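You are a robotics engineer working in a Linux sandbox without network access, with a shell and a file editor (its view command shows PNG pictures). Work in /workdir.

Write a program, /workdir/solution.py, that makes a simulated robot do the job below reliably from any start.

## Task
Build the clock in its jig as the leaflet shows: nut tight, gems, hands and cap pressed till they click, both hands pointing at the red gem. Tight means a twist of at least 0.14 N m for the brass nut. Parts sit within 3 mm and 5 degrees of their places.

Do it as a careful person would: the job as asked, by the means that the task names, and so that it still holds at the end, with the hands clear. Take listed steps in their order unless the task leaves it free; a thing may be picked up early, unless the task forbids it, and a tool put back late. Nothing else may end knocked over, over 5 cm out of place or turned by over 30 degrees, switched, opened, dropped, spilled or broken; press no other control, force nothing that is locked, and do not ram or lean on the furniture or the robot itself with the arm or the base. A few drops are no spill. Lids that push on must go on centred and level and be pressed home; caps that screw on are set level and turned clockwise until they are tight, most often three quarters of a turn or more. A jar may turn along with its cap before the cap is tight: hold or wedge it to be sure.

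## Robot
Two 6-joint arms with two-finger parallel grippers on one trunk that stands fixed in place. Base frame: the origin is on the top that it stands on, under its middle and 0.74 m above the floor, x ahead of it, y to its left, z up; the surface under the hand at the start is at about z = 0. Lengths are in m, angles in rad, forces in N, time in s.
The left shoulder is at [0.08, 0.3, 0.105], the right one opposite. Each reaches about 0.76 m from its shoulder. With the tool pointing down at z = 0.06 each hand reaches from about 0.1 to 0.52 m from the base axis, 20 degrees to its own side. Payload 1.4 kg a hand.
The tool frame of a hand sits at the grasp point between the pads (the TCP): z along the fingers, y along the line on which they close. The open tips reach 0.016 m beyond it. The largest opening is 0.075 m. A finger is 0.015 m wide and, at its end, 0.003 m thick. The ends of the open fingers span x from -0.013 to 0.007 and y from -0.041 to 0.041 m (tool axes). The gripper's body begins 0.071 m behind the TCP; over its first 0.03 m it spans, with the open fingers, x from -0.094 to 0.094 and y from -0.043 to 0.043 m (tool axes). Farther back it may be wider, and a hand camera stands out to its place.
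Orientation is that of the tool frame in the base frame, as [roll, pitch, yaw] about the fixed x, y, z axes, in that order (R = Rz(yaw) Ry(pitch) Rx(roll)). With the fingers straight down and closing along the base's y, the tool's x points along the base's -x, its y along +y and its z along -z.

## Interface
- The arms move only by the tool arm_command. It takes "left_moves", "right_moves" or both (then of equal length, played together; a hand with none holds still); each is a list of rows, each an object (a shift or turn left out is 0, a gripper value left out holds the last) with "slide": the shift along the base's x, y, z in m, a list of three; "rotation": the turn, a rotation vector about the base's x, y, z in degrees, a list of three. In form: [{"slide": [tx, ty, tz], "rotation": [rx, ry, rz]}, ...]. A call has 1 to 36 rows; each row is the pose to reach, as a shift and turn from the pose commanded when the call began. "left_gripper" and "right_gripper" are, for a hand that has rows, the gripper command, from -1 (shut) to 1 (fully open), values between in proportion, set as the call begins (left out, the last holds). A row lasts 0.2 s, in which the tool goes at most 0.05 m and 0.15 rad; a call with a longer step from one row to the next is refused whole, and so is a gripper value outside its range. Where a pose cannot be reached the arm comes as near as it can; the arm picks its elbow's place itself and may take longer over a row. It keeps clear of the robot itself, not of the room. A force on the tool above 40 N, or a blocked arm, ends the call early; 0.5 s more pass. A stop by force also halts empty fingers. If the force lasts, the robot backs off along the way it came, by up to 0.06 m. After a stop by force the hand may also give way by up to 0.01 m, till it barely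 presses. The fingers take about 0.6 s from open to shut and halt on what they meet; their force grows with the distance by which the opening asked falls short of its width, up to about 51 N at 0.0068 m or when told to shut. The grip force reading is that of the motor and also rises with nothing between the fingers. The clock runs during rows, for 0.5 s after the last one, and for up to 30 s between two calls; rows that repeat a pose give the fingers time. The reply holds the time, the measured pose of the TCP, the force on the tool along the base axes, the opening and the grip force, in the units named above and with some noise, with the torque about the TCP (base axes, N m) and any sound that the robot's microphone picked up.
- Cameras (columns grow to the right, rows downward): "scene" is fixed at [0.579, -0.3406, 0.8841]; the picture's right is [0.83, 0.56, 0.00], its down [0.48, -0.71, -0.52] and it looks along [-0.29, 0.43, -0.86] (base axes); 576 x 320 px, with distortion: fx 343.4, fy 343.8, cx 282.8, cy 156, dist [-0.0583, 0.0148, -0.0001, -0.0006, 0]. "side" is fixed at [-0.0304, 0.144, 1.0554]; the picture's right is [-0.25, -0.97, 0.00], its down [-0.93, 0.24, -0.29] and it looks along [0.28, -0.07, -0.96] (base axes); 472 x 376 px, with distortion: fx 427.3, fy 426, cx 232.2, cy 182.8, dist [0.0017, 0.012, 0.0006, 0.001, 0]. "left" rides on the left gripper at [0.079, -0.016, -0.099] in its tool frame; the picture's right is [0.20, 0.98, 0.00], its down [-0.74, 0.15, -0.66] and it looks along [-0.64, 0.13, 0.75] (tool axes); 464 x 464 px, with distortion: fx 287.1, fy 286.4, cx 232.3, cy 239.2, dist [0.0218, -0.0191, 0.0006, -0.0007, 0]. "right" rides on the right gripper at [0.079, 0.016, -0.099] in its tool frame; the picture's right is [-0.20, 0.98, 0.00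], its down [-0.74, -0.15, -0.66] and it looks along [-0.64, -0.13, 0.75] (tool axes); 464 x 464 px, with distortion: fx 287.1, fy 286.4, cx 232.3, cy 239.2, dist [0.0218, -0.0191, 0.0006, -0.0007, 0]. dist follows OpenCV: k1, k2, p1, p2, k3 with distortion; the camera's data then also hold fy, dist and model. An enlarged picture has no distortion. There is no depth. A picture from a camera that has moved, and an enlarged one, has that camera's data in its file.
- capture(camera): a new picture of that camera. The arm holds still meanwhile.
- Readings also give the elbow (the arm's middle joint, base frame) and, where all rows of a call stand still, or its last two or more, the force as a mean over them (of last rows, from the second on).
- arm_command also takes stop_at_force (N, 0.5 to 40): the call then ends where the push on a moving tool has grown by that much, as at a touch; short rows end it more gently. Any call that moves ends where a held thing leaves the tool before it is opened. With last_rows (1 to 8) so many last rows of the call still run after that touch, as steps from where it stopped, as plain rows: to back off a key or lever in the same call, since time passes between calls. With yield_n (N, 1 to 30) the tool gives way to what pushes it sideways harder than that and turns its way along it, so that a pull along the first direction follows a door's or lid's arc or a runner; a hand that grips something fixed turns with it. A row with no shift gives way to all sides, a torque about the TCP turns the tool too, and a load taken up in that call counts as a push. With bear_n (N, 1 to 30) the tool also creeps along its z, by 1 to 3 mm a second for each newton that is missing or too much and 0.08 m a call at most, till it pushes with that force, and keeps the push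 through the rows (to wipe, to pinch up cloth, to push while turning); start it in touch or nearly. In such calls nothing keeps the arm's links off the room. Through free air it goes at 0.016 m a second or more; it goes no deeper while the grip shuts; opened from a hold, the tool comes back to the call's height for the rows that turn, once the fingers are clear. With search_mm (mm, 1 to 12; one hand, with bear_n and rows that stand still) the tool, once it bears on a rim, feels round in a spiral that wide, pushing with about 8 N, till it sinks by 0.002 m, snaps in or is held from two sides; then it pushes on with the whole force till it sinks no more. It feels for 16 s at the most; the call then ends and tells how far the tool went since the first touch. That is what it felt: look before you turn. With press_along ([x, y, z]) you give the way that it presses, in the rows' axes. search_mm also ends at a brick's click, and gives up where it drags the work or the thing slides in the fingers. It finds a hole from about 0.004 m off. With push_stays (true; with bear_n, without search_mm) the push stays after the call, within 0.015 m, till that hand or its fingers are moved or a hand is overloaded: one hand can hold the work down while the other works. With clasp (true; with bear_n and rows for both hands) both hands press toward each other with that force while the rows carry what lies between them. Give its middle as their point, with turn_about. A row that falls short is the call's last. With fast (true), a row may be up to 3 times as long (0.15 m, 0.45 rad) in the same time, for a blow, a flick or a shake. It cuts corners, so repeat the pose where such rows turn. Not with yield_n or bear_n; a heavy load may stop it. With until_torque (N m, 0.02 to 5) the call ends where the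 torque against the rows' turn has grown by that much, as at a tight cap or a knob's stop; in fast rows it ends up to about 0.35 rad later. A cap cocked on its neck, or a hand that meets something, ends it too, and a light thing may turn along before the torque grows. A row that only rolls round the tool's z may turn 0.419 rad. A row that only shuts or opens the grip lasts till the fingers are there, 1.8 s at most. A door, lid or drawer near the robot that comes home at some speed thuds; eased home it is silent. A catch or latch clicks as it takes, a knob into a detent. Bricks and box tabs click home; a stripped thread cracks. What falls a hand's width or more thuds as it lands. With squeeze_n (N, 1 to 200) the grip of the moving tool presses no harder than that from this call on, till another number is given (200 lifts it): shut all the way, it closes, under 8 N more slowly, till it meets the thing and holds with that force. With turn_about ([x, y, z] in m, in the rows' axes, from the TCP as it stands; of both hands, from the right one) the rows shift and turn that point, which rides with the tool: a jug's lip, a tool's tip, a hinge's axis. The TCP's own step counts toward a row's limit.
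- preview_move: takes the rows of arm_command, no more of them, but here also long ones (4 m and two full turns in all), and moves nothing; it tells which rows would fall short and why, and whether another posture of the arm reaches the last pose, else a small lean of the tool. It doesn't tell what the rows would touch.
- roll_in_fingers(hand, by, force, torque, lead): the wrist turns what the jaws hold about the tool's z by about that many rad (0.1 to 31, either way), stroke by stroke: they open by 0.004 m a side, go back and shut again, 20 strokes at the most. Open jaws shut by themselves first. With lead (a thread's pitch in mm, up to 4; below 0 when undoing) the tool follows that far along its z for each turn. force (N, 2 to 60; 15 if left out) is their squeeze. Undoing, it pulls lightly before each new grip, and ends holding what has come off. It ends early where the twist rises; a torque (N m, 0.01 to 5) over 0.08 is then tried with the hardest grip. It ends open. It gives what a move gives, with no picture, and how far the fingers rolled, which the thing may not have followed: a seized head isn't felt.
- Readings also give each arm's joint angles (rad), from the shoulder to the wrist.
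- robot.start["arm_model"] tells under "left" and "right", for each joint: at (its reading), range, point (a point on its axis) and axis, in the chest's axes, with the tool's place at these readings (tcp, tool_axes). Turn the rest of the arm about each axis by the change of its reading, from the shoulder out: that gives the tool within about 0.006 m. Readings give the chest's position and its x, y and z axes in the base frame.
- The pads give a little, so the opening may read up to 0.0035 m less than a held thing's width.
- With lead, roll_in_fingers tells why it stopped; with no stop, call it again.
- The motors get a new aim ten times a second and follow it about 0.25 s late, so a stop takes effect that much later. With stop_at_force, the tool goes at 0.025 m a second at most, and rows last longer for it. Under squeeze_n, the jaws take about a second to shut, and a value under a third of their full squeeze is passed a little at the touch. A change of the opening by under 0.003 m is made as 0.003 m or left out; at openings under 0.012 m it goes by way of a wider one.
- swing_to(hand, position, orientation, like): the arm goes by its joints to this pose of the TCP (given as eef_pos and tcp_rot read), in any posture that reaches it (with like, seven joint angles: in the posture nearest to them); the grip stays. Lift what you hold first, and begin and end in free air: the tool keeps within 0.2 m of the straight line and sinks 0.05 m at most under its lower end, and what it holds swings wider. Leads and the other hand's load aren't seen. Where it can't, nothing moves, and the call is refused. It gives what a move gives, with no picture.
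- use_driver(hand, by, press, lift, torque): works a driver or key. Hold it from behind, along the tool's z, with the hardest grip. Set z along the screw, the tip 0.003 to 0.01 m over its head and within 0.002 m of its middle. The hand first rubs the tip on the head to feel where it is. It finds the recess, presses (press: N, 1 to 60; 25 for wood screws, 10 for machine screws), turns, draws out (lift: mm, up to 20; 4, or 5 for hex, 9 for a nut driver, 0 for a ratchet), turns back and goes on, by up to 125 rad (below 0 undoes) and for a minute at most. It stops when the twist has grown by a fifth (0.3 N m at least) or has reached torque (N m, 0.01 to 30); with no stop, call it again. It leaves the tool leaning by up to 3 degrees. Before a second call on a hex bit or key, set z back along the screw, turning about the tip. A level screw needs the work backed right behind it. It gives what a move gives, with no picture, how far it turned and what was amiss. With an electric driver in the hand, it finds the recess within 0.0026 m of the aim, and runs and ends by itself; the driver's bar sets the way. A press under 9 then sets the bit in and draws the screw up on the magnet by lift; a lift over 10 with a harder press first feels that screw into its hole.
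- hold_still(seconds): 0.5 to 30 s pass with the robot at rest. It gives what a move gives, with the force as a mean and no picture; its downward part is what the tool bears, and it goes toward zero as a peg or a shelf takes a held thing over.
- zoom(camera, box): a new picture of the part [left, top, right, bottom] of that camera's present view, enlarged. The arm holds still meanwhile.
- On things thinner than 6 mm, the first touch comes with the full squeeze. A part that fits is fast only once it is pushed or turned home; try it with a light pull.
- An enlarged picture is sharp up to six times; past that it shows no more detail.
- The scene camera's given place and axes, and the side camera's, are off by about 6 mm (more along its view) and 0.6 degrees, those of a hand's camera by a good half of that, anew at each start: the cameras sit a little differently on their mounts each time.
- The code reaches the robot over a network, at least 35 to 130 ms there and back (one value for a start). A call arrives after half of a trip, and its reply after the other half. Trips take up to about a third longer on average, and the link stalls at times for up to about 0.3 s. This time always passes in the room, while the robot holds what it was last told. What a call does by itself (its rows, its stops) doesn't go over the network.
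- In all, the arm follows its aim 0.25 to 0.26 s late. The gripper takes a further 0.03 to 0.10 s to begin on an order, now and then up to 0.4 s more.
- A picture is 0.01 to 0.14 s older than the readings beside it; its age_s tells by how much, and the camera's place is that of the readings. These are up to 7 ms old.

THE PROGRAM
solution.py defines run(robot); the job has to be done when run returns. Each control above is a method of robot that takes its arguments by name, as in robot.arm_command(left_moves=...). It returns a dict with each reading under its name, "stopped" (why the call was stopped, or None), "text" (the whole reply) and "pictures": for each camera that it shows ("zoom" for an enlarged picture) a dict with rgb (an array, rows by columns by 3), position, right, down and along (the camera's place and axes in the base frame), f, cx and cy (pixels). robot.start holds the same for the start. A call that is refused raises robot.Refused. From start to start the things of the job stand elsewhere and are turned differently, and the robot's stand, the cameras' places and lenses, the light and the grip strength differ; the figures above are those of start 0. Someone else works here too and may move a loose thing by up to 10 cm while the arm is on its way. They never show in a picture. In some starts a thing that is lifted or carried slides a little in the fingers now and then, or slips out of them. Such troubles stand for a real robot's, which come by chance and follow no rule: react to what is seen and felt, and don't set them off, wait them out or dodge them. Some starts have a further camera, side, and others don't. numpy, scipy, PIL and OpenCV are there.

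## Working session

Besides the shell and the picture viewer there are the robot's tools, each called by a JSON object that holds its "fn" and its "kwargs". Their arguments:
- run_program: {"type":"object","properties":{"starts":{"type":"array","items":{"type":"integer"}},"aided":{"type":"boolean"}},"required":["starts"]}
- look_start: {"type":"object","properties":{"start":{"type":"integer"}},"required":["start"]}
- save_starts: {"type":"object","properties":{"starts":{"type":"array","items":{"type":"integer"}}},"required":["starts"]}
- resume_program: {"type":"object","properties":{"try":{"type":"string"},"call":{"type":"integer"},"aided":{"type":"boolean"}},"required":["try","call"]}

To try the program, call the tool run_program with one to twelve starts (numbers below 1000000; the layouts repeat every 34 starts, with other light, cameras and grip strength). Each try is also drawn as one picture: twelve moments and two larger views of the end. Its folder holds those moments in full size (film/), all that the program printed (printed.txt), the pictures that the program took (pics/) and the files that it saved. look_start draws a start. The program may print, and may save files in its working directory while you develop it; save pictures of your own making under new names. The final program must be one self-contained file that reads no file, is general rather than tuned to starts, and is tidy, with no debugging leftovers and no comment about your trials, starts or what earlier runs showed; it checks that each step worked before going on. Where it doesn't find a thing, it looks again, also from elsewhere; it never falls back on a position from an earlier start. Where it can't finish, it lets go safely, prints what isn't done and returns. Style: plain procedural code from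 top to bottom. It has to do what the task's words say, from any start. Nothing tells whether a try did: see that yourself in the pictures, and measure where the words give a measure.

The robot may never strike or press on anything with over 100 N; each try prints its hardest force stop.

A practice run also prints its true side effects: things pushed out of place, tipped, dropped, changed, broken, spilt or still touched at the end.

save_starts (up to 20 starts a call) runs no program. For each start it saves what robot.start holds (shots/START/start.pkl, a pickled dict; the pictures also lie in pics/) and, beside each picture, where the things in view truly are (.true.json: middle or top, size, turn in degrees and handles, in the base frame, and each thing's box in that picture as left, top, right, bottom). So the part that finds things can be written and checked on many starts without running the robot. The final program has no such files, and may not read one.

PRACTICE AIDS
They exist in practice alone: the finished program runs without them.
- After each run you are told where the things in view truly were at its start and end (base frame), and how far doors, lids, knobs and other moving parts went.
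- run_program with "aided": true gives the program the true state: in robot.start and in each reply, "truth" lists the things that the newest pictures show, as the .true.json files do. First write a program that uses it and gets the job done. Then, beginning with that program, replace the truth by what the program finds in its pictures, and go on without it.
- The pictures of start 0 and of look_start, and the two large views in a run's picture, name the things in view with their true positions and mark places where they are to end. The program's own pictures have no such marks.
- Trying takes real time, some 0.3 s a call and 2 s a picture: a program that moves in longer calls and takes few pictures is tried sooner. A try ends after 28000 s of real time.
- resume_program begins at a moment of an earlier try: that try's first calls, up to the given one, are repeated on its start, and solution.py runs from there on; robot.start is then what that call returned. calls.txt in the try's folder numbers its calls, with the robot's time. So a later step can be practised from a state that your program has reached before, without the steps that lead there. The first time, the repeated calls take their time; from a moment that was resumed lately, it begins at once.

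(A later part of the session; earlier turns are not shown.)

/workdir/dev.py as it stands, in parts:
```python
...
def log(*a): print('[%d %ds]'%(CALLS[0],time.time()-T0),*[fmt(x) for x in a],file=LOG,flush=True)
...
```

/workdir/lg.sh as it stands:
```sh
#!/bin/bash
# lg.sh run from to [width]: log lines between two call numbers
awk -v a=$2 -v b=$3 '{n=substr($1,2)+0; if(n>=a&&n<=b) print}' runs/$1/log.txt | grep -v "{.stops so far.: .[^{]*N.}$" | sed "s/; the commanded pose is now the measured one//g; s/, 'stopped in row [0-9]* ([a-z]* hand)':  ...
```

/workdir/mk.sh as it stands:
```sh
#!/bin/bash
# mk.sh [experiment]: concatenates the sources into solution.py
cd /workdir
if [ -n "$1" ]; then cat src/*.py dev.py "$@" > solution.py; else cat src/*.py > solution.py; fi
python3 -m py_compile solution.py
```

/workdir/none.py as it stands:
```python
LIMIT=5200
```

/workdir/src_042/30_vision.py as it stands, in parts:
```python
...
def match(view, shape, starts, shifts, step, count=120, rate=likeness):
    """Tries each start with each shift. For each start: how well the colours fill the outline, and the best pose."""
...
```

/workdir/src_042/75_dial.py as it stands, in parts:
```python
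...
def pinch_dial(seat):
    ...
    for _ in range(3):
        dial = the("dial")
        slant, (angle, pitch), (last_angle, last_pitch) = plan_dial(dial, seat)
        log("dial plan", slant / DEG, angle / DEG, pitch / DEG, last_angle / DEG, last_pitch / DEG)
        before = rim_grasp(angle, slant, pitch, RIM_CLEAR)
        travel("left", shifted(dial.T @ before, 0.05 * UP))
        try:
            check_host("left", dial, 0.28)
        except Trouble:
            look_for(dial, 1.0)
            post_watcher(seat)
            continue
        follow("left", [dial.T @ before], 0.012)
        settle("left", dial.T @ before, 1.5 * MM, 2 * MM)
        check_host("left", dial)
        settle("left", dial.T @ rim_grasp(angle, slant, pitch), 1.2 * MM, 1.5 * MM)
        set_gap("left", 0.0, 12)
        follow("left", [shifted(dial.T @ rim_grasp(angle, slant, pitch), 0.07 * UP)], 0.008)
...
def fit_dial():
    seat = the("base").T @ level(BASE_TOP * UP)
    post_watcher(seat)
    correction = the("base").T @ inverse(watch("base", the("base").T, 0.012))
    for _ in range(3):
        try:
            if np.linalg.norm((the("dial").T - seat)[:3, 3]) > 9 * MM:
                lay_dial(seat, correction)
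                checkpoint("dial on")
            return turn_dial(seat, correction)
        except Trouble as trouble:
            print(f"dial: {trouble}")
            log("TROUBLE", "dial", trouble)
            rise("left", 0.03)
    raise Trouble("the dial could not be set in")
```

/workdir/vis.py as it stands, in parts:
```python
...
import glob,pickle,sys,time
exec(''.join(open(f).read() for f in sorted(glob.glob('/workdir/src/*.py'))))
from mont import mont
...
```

```bash
cd /workdir && for s in 64 63 42 49; do echo == $s; grep -h "NEAR\|TROUBLE\|CRASH\| plan \|out of rea" runs/044_start$s/log.txt | cut -c1-170; grep -h "preview " runs/044_start$s/log.txt | sed -E 's/.*(every row|would meet|joint [0-9] at its end|out of reach|too far).*/\1/' | sort | uniq -c; done
```

```text
== 64
[127 191s] NEAR pink gem (109.2 199.6 4.0 y4.0 t0.1) True
[127 191s] plan pink gem (109.2 199.6 4.0 y4.0 t0.1) left (114.5 197.9 23.2 y162.0 t149.9) lean -30.0 direct True rough False 1.31 gap 31.0
[220 240s] NEAR OK
[223 246s] NEAR pink gem (116.2 -4.8 4.1 y101.3 t31.0) True
[223 246s] plan pink gem (116.2 -4.8 4.1 y101.3 t31.0) left (114.4 4.3 19.9 y101.3 t149.0) lean 0.0 direct True rough False 0.16 gap 31.0
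[229 253s] plan pink gem (117.1 -6.7 4.1 y121.7 t30.8) left (112.2 1.0 19.9 y122.3 t149.2) lean 0.0 direct True rough False -0.03 gap 31.0
[248 279s] NEAR OK
      5 every row
    143 would meet
== 63
[375 310s] NEAR blue gem (52.7 170.0 4.1 y-6.7 t30.7) True
[375 310s] plan blue gem (52.7 170.0 4.1 y-6.7 t30.7) left (56.8 166.2 19.9 y120.0 t155.0) lean -25.0 direct False rough True 3.19 gap 33.0
[387 319s] plan blue gem (52.4 171.7 4.1 y-9.2 t30.9) left (61.8 170.0 19.7 y153.0 t149.1) lean 0.0 direct True rough False 1.06 gap 31.0
[395 325s] plan blue gem (52.3 170.1 4.1 y-9.3 t31.3) left (62.6 168.3 19.7 y170.6 t143.7) lean -5.0 direct True rough False 0.6 gap 31.0
[413 345s] NEAR OK
     10 every row
     39 joint 4 at its end
      1 joint 6 at its end
    280 would meet
== 42
[62 165s] NEAR green gem (105.2 84.7 4.1 y24.4 t31.0) True
[62 165s] plan green gem (105.2 84.7 4.1 y24.4 t31.0) left (113.9 88.7 19.7 y-155.6 t149.0) lean 0.0 direct True rough False 0.3 gap 31.0
[81 192s] NEAR OK
      2 every row
== 49
[51 170s]   > arm_command {} {'left hand out of rea': "7: the arm would meet the robot's body; short by 0.003 m and 0.07 rad)"}
[62 193s] NEAR pink gem (63.8 140.2 4.0 y1.7 t0.1) True
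[62 193s] plan pink gem (63.8 140.2 4.0 y1.7 t0.1) left (63.9 140.0 22.3 y127.1 t179.9) lean 0.0 direct True rough False 0.31 gap 31.0
[75 214s] NEAR pink gem (63.8 140.2 4.0 y1.7 t0.1) True
[75 214s] plan pink gem (63.8 140.2 4.0 y1.7 t0.1) left (63.9 140.0 22.3 y127.1 t179.9) lean 0.0 direct True rough False 0.31 gap 31.0
[89 237s] NEAR pink gem (63.8 140.2 4.0 y1.7 t0.1) True
[89 237s] plan pink gem (63.8 140.2 4.0 y1.7 t0.1) left (63.9 140.0 22.3 y127.1 t179.9) lean 0.0 direct True rough False 0.31 gap 31.0
      3 every row
```

```bash
cd /workdir && ./lg.sh 044_start49 48 102 200 | grep -v "> preview_move" | head -40; grep -h "preview " runs/044_start63/log.txt | grep "joint 4" | head -3 | cut -c1-330
```

```text
[50 167s] search ['red gem','blue gem','green gem','pink gem','gem','gem'] [120.0,407.3,0.0] 1 [('green gem','(296.8 113.3 12.0 y-0.6 t0.3)'),('pink gem','(338.4 71.8 12.0 y-0.4 t0.3)'),('red gem','(2
[50 167s] search ['red gem','blue gem','green gem','pink gem','gem','gem'] [120.0,327.3,0.0] 0 [('green gem','(296.8 113.3 12.0 y-0.6 t0.3)'),('pink gem','(338.4 71.8 12.0 y-0.4 t0.3)'),('red gem','(2
[51 170s]   > arm_command {} {'left hand out of rea': "7: the arm would meet the robot's body; short by 0.003 m and 0.07 rad)"}
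[52 171s] search ['red gem','blue gem','green gem','pink gem','gem','gem'] [160.0,327.3,0.0] 1 [('green gem','(296.8 113.3 12.0 y-0.6 t0.3)'),('pink gem','(338.4 71.8 12.0 y-0.4 t0.3)'),('red gem','(2
[54 175s] search ['red gem','blue gem','green gem','pink gem','gem','gem'] [80.0,7.3,0.0] 1 [('green gem','(296.8 113.3 12.0 y-0.6 t0.3)'),('pink gem','(338.4 71.8 12.0 y-0.4 t0.3)'),('red gem','(296.
[59 187s] search ['red gem','blue gem','green gem','pink gem','gem','gem'] [160.0,-32.7,0.0] 1 [('green gem','(296.8 113.3 12.0 y-0.6 t0.3)'),('pink gem','(338.4 71.8 12.0 y-0.4 t0.3)'),('red gem','(2
[62 193s] preview left (62.9 142.7 21.6 y127.1 t179.9) every row is in reach
[62 193s] NEAR pink gem (63.8 140.2 4.0 y1.7 t0.1) True
[62 193s] plan pink gem (63.8 140.2 4.0 y1.7 t0.1) left (63.9 140.0 22.3 y127.1 t179.9) lean 0.0 direct True rough False 0.31 gap 31.0
[67 201s] inspect failed pink gem None
[68 202s] inspect failed pink gem None
[70 204s] search ['pink gem','gem'] [80.0,127.3,0.0] 1 [('pink gem','(338.4 71.8 12.0 y-0.4 t0.3)'),('pink gem','(206.1 -64.0 4.1 y-79.2 t31.0)'),('gem','(332.9 179.9 12.1 y-138.9 t134.0)')]
[72 208s] search ['pink gem','gem'] [40.0,167.3,0.0] 1 [('pink gem','(338.4 71.8 12.0 y-0.4 t0.3)'),('pink gem','(206.1 -64.0 4.1 y-79.2 t31.0)'),('gem','(332.9 179.9 12.1 y-138.9 t134.0)'),('gem','(4
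[75 214s] preview left (62.9 142.7 21.6 y127.1 t179.9) every row is in reach
[75 214s] NEAR pink gem (63.8 140.2 4.0 y1.7 t0.1) True
[75 214s] plan pink gem (63.8 140.2 4.0 y1.7 t0.1) left (63.9 140.0 22.3 y127.1 t179.9) lean 0.0 direct True rough False 0.31 gap 31.0
[79 220s] inspect failed pink gem None
[80 221s] inspect failed pink gem None
[82 224s] search ['pink gem','gem'] [80.0,127.3,0.0] 1 [('pink gem','(338.4 71.8 12.0 y-0.4 t0.3)'),('pink gem','(206.1 -64.0 4.1 y-79.2 t31.0)'),('gem','(332.9 179.9 12.1 y-138.9 t134.0)'),('gem','(4
[82 224s] search ['pink gem','gem'] [80.0,207.3,5.0] 0 [('pink gem','(338.4 71.8 12.0 y-0.4 t0.3)'),('pink gem','(206.1 -64.0 4.1 y-79.2 t31.0)'),('gem','(332.9 179.9 12.1 y-138.9 t134.0)'),('gem','(4
[82 224s] search ['pink gem','gem'] [40.0,207.3,5.0] 0 [('pink gem','(338.4 71.8 12.0 y-0.4 t0.3)'),('pink gem','(206.1 -64.0 4.1 y-79.2 t31.0)'),('gem','(332.9 179.9 12.1 y-138.9 t134.0)'),('gem','(4
[84 227s] search ['pink gem','gem'] [120.0,207.3,0.0] 1 [('pink gem','(338.4 71.8 12.0 y-0.4 t0.3)'),('pink gem','(206.1 -64.0 4.1 y-79.2 t31.0)'),('gem','(332.9 179.9 12.1 y-138.9 t134.0)'),('gem','(
[86 231s] search ['pink gem','gem'] [80.0,47.3,0.0] 1 [('pink gem','(338.4 71.8 12.0 y-0.4 t0.3)'),('pink gem','(206.1 -64.0 4.1 y-79.2 t31.0)'),('gem','(332.9 179.9 12.1 y-138.9 t134.0)'),('gem','(4.
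[86 231s] search ['pink gem','gem'] [40.0,247.3,5.0] 0 [('pink gem','(338.4 71.8 12.0 y-0.4 t0.3)'),('pink gem','(206.1 -64.0 4.1 y-79.2 t31.0)'),('gem','(332.9 179.9 12.1 y-138.9 t134.0)'),('gem','(4
[89 237s] preview left (62.9 142.7 21.6 y127.1 t179.9) every row is in reach
[89 237s] NEAR pink gem (63.8 140.2 4.0 y1.7 t0.1) True
[89 237s] plan pink gem (63.8 140.2 4.0 y1.7 t0.1) left (63.9 140.0 22.3 y127.1 t179.9) lean 0.0 direct True rough False 0.31 gap 31.0
[93 243s] inspect failed pink gem None
[94 244s] inspect failed pink gem None
[96 247s] search ['pink gem','gem'] [80.0,127.3,0.0] 1 [('pink gem','(338.4 71.8 12.0 y-0.4 t0.3)'),('pink gem','(206.1 -64.0 4.1 y-79.2 t31.0)'),('gem','(332.9 179.9 12.1 y-138.9 t134.0)'),('gem','(4
[98 250s] search ['pink gem','gem'] [40.0,167.3,0.0] 1 [('pink gem','(338.4 71.8 12.0 y-0.4 t0.3)'),('pink gem','(206.1 -64.0 4.1 y-79.2 t31.0)'),('gem','(332.9 179.9 12.1 y-138.9 t134.0)'),('gem','(4
[100 253s] search ['pink gem','gem'] [80.0,47.3,0.0] 1 [('pink gem','(338.4 71.8 12.0 y-0.4 t0.3)'),('pink gem','(206.1 -64.0 4.1 y-79.2 t31.0)'),('gem','(332.9 179.9 12.1 y-138.9 t134.0)'),('gem','(4
[100 253s] search ['pink gem','gem'] [40.0,247.3,5.0] 0 [('pink gem','(338.4 71.8 12.0 y-0.4 t0.3)'),('pink gem','(206.1 -64.0 4.1 y-79.2 t31.0)'),('gem','(332.9 179.9 12.1 y-138.9 t134.0)'),('gem','(
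[101 199s] preview right (56.5 172.0 22.5 y-6.7 t179.3) right hand would fall short: row 18, 19, 20 (row 18: joint 4 at its end (1 is at the shoulder); short by 0.007 m and 0.0 rad; no clear posture reaches the last pose from here)
[141 217s] preview right (55.7 172.1 23.0 y173.3 t175.7) right hand would fall short: row 19, 20, 21 (row 19: joint 4 at its end (1 is at the shoulder); short by 0.006 m and 0.0 rad; no clear posture reaches the last pose from here)
[144 218s] preview right (60.2 171.7 19.9 y-23.2 t154.1) right hand would fall short: row 19, 20, 21 (row 19: joint 4 at its end (1 is at the shoulder); short by 0.011 m and 0.0 rad; no clear posture reaches the last pose from here)
```

```bash
cd /workdir && cat > strip.py <<'E'
# strip.py: the sources without the development lines -> final.py
import re,glob
s=''.join(open(f).read() for f in sorted(glob.glob('/workdir/src/*.py')))
s=re.sub(r'except Trouble as trouble:\n( *log\("TROUBLE in set_in")',r'except Trouble:\n\1',s)
s=''.join(l for l in s.splitlines(True) if not re.match(r'\s*(log|checkpoint)\(',l))
assert 'log(' not in s.replace('np.log(','') and 'checkpoint' not in s
open('/workdir/final.py','w').write(s)
E
python3 strip.py && python3 -m py_compile final.py && python3 lint.py final.py; wc final.py; awk 'length>160' final.py | wc -l; cat src/75_dial.py src/80_nut.py
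```

```text
unused globals ['_', 'run']
  2319  15077 111203 final.py
2


# ---------------------------------------------------------------- the dial: pinched at its rim by the left hand, watched by the right

RIM_GAP, RIM_BITE, RIM_CLEAR = 0.022, 0.011, -0.014


def rim_grasp(angle, slant, pitch, bite=RIM_BITE):
    """A pose of the tool in the dial's frame: at this angle round the rim, slanted from the radius and pitched down, camera up."""
    R = turn(UP * (angle + slant + np.pi)) @ turn([0, pitch, 0]) @ np.array([[0.0, 0, 1], [-1, 0, 0], [0, -1, 0]])
    return pose(R, turn(UP * angle) @ [DIAL_RADIUS - bite, 0, 2 * MM] - 0.014 * R[:, 2])


def ways_to_pinch(D, slant, angles, pitches, gap, heights, lift):
    """For the dial at D: the costs, angles and pitches of the grasps that can be reached, left, and lifted."""
    ways = []
    for angle in np.array(angles) * DEG:
        for pitch in np.array(pitches) * DEG:
            poses = [D @ rim_grasp(angle, slant, pitch, bite) for bite in (RIM_BITE, RIM_CLEAR)]
            room = min(joints_for("left", shifted(T, height * UP))[1] for T in poses for height in (0, lift))
            if room > 0.04 and all(clearance(heights, placed(T, gripper_points(gap)[1])) > 2 * MM for T in poses):
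                ways.append((4 * max(0.22 - room, 0) + pitch, angle, pitch))
    return ways


def plan_dial(dial, seat):
    """How to pinch the dial where it lies and at its seat, so that little is left to turn."""
    heights, plans = height_map([thing for thing in things if thing is not dial], 4 * MM), []
    for slant in np.arange(-20, 71, 10) * DEG:
        picks = ways_to_pinch(dial.T, slant, range(0, 360, 5), (16, 20, 24), RIM_GAP, heights, 0.06)
        sets = ways_to_pinch(shifted(seat, 4 * MM * UP), slant, range(60, 300, 5), (6, 8, 10, 13), 0.012, heights, 0.06)
        plans += [(pick[0] + 2 * put[0] + 0.15 * abs(slant) + 0.3 * abs(wrap(pick[1] - put[1])) + 0.3 * abs(np.sin(2 * put[1])), slant, pick[1:], put[1:])
                  for pick in picks for put in sets]
    if not plans:
        raise Trouble("the dial lies where it cannot be gripped")
    return min(plans)[1:]


def watch(kind, T, reach, turns=(-6, -3, 0, 3, 6)):
    """Where the right camera shows the base or the dial, which is about at T."""
    view, slack = close_up("right", T[:3, 3], 0.135), [4 * DEG] * 3 + [0.01] * 3
    starts = [T @ level((0, 0, 0), a * DEG) for a in turns]
    ranked = match(view, SHAPES[kind], starts, grid([reach, reach, 0], reach / 4) @ view.T[:3, :3].T, reach / 4)
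    found = max((fit([view], SHAPES[kind], start, slack, 4 * MM) for start in (T, ranked[0][1], ranked[1][1])), key=lambda found: found.quality)
    righted = twelve_o_clock(view, found.T) if kind == "dial" else None
    if righted is not None:
        found = fit([view], SHAPES[kind], righted, slack, 2 * MM)
    log("watch", kind, found.quality, found.T, dm(difference(found.T, T)), righted is not None)
    if found.quality < 0.25:
        raise Trouble(f"the {kind} is not where it should be")
    return found.T


def post_watcher(seat):
    """Sets the right camera to watch the seat."""
    T = viewpoint("right", seat[:3, 3], room_around(things + [Record(kind="dial", T=shifted(seat, 0.1 * UP))]), 0.33)
    if T is None:
        raise Trouble("there is no place from which to watch the jig")
    park("left")
    travel("right", T)


def pinch_dial(seat):
    """Takes the dial up. Returns how it is held, with the grasps in which it was taken and is to be laid on the seat."""
    set_gap("left", RIM_GAP)
    for _ in range(3):
        dial = the("dial")
        slant, (angle, pitch), (last_angle, last_pitch) = plan_dial(dial, seat)
        log("dial plan", slant / DEG, angle / DEG, pitch / DEG, last_angle / DEG, last_pitch / DEG)
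        before = rim_grasp(angle, slant, pitch, RIM_CLEAR)
        travel("left", shifted(dial.T @ before, 0.05 * UP))
        try:
            check_host("left", dial, 0.28)
        except Trouble:
            look_for(dial, 1.0)
            post_watcher(seat)
            continue
        follow("left", [dial.T @ before], 0.012)
        settle("left", dial.T @ before, 1.5 * MM, 2 * MM)
        check_host("left", dial)
        settle("left", dial.T @ rim_grasp(angle, slant, pitch), 1.2 * MM, 1.5 * MM)
        set_gap("left", 0.0, 12)
        follow("left", [shifted(dial.T @ rim_grasp(angle, slant, pitch), 0.07 * UP)], 0.008)
        set_gap("left", 0.0)
        log("dial gap", gap_of("left") / MM)
        if gap_of("left") > 0.7 * MM:
            note("pedestal", flat_at(dial.T, 0))
            return Record(hand="left", thing=dial, inside=inverse(rim_grasp(angle, slant, 0)),
                          first=(dial.T, angle, slant, pitch), last=(seat, last_angle, slant, last_pitch))
        set_gap("left", RIM_GAP)
    raise Trouble("the dial could not be gripped")


def dial_over(held, place, height):
    """The pose of the tool that holds the dial's middle this high over the place."""
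    R = (place[0] @ rim_grasp(*place[1:]))[:3, :3]
    return pose(R, place[0][:3, 3] + height * UP - R @ held.inside[:3, 3])


def release_dial(held, place):
    """Lets the dial down on its far edge, opens, follows its near edge down and draws away."""
    follow("left", [dial_over(held, place, 0.010)], 0.004)
    held.thing.T = level(place[0][:3, 3], yaw_of(tool("left") @ held.inside))
    set_gap("left", 0.010)
    under, clear = (shifted(place[0] @ rim_grasp(*place[1:], bite), 4 * MM * UP) for bite in (RIM_BITE, RIM_CLEAR))
    follow("left", [under], 0.005)
    follow("left", [clear, shifted(clear, 0.06 * UP)], 0.008)


def lay_dial(seat, correction):
    """Lowers the dial over the movement's thread, turned as it comes. Where that fails it goes back to where it lay."""
    held = pinch_dial(seat)
    try:
        travel("left", dial_over(held, held.last, 0.055), held)
        for height in (0.045, 0.042, 0.028, 0.018):
            held.thing.T = correction @ watch("dial", inverse(correction) @ tool("left") @ held.inside, 0.012)
            held.inside = inverse(tool("left")) @ held.thing.T
            log("dial off", placed(inverse(seat), held.thing.T[:3, 3]) / MM, tilt_of(held.thing.T) / DEG)
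            settle("left", dial_over(held, held.last, height), 0.8 * MM, 2 * MM)
    except Trouble:
        follow("left", [dial_over(held, held.last, 0.06)], 0.008)
        travel("left", dial_over(held, held.first, 0.07), held)
        settle("left", dial_over(held, held.first, 0.035), 2 * MM, 2 * MM)
        release_dial(held, held.first)
        raise
    release_dial(held, held.last)


def turn_dial(seat, correction):
    """Strokes the dial's rim with the shut fingers till the peg drops into its hole."""
    dial, ended = the("dial"), None

    def at_rim(angle, radius, height=-4 * MM):
        return seat @ level((0, 0, 0), angle) @ pose(hand_turn(-np.pi / 2), [radius, 0, height + 0.016])

    set_gap("left", 0.0)
    for _ in range(12):
        dial.T = correction @ watch("dial", inverse(correction) @ flat_at(dial.T, seat[2, 3] + 2 * MM), 0.008, range(-15, 15, 3))
        lies = inverse(seat) @ dial.T
        log("dial lies", lies)
        if np.linalg.norm(lies[:3, 3]) > 9 * MM:
            raise Trouble("the dial is not on the movement's thread")
        if abs(yaw_of(lies)) < 3.5 * DEG and tilt_of(lies) + lies[2, 3] / PEG_RADIUS < 3.3 * DEG:
            rise("left", 0.04)
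            dial.T, dial.fixed = seat.copy(), True
            return
        sweep = -np.sign(yaw_of(lies)) * min(1.1 * abs(yaw_of(lies)) + 6 * DEG, 56 * DEG)
        arc = np.pi / 2 + sweep * np.linspace(-0.5, 0.5, 4 + int(abs(sweep) / (4 * DEG)))
        if ended is None:
            travel("left", at_rim(arc[0], 0.112, 0.03))
        else:
            follow("left", [at_rim(a, 0.112) for a in np.linspace(ended, arc[0], 4)])
        settle("left", at_rim(arc[0], 0.110), 2 * MM, 1.5 * MM)
        follow("left", [at_rim(a, 0.104) for a in [arc[0]] * 5 + list(arc)], bear_n=3, press_along=[0, -1, 0])
        log("stroked", inverse(seat) @ tool("left"), reading["left_contact_force"])
        ended = arc[-1]
        follow("left", [at_rim(ended, 0.112)], 0.006)
        dial.T = dial.T @ level((0, 0, 0), np.sign(sweep) * min(0.9 * abs(sweep), abs(yaw_of(lies))))
    raise Trouble("the dial does not drop onto its peg")


def fit_dial():
    seat = the("base").T @ level(BASE_TOP * UP)
    post_watcher(seat)
    correction = the("base").T @ inverse(watch("base", the("base").T, 0.012))
    for _ in range(3):
        try:
            if np.linalg.norm((the("dial").T - seat)[:3, 3]) > 9 * MM:
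                lay_dial(seat, correction)
                checkpoint("dial on")
            return turn_dial(seat, correction)
        except Trouble as trouble:
            print(f"dial: {trouble}")
            log("TROUBLE", "dial", trouble)
            rise("left", 0.03)
    raise Trouble("the dial could not be set in")


# ---------------------------------------------------------------- the nut

NUT_GAP, SNUG, TIGHT = 0.036, 0.1, 0.22


def over_nut(angle, height=0.0):
    axis = placed(the("dial").T, [0, 0, 0.0245 + height])
    return pose(hand_turn(bearing_of("left", axis) + angle * DEG), axis)


def nut_stroke(snug):
    """Turns the nut on by one stroke of the wrist. Returns the degrees turned, and whether the twist stopped it."""
    def present_angle():
        return wrap(yaw_of(inverse(over_nut(0)) @ tool("left"))) / -DEG

    first, last, pace = (80, -40, 5) if snug else (105, -105, 7)
    follow("left", [over_nut(a) for a in np.linspace(present_angle(), first, 2 + int(abs(first - present_angle()) / 20))], fast=True)
    settle("left", over_nut(first), 1.5 * MM, 2 * MM)
    set_gap("left", 0.0, 200 if snug else 20)
    if not -4 * MM < gap_of("left") - width_of("nut") < 2 * MM:
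        raise Trouble("the nut is not between the fingers")
    reply = follow("left", [over_nut(a) for a in np.arange(first - pace, last - 1, -pace)], until_torque=TIGHT if snug else SNUG)
    turned = first - present_angle()
    log("nut turned", turned, reply["stopped"], reading["left_contact_force"], reading["left_wrist_torque"])
    set_gap("left", NUT_GAP)
    return turned, "torque" in str(reply["stopped"])


def tighten_nut():
    """Runs the nut down stroke by stroke, and once it is snug turns it on with the hardest grip till it is tight."""
    total, snug, in_place = 0.0, False, False
    set_gap("left", NUT_GAP)
    for _ in range(22):
        try:
            if not in_place:
                reach_for("left", over_nut(0, 0.035))
                check_host("left", the("dial"))
                settle("left", over_nut(0, 0.022), 1.5 * MM, 4 * MM)
                follow("left", [over_nut(0)], 0.008)
            turned, stopped = nut_stroke(snug)
        except Trouble as trouble:
            print(f"nut: {trouble}")
            log("TROUBLE", "nut", trouble)
            set_gap("left", NUT_GAP)
            rise("left", 0.035)
            in_place = False
            continue
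        total, in_place = total + turned, True
        if snug and stopped and total > 4 * 360:
            rise("left", 0.04)
            return
        snug = stopped
    raise Trouble("the nut does not get tight")
```

```bash
cd /workdir && ./mk.sh none.py && rm -rf src_045 && cp -r src src_045
```

```text
(no output)
```

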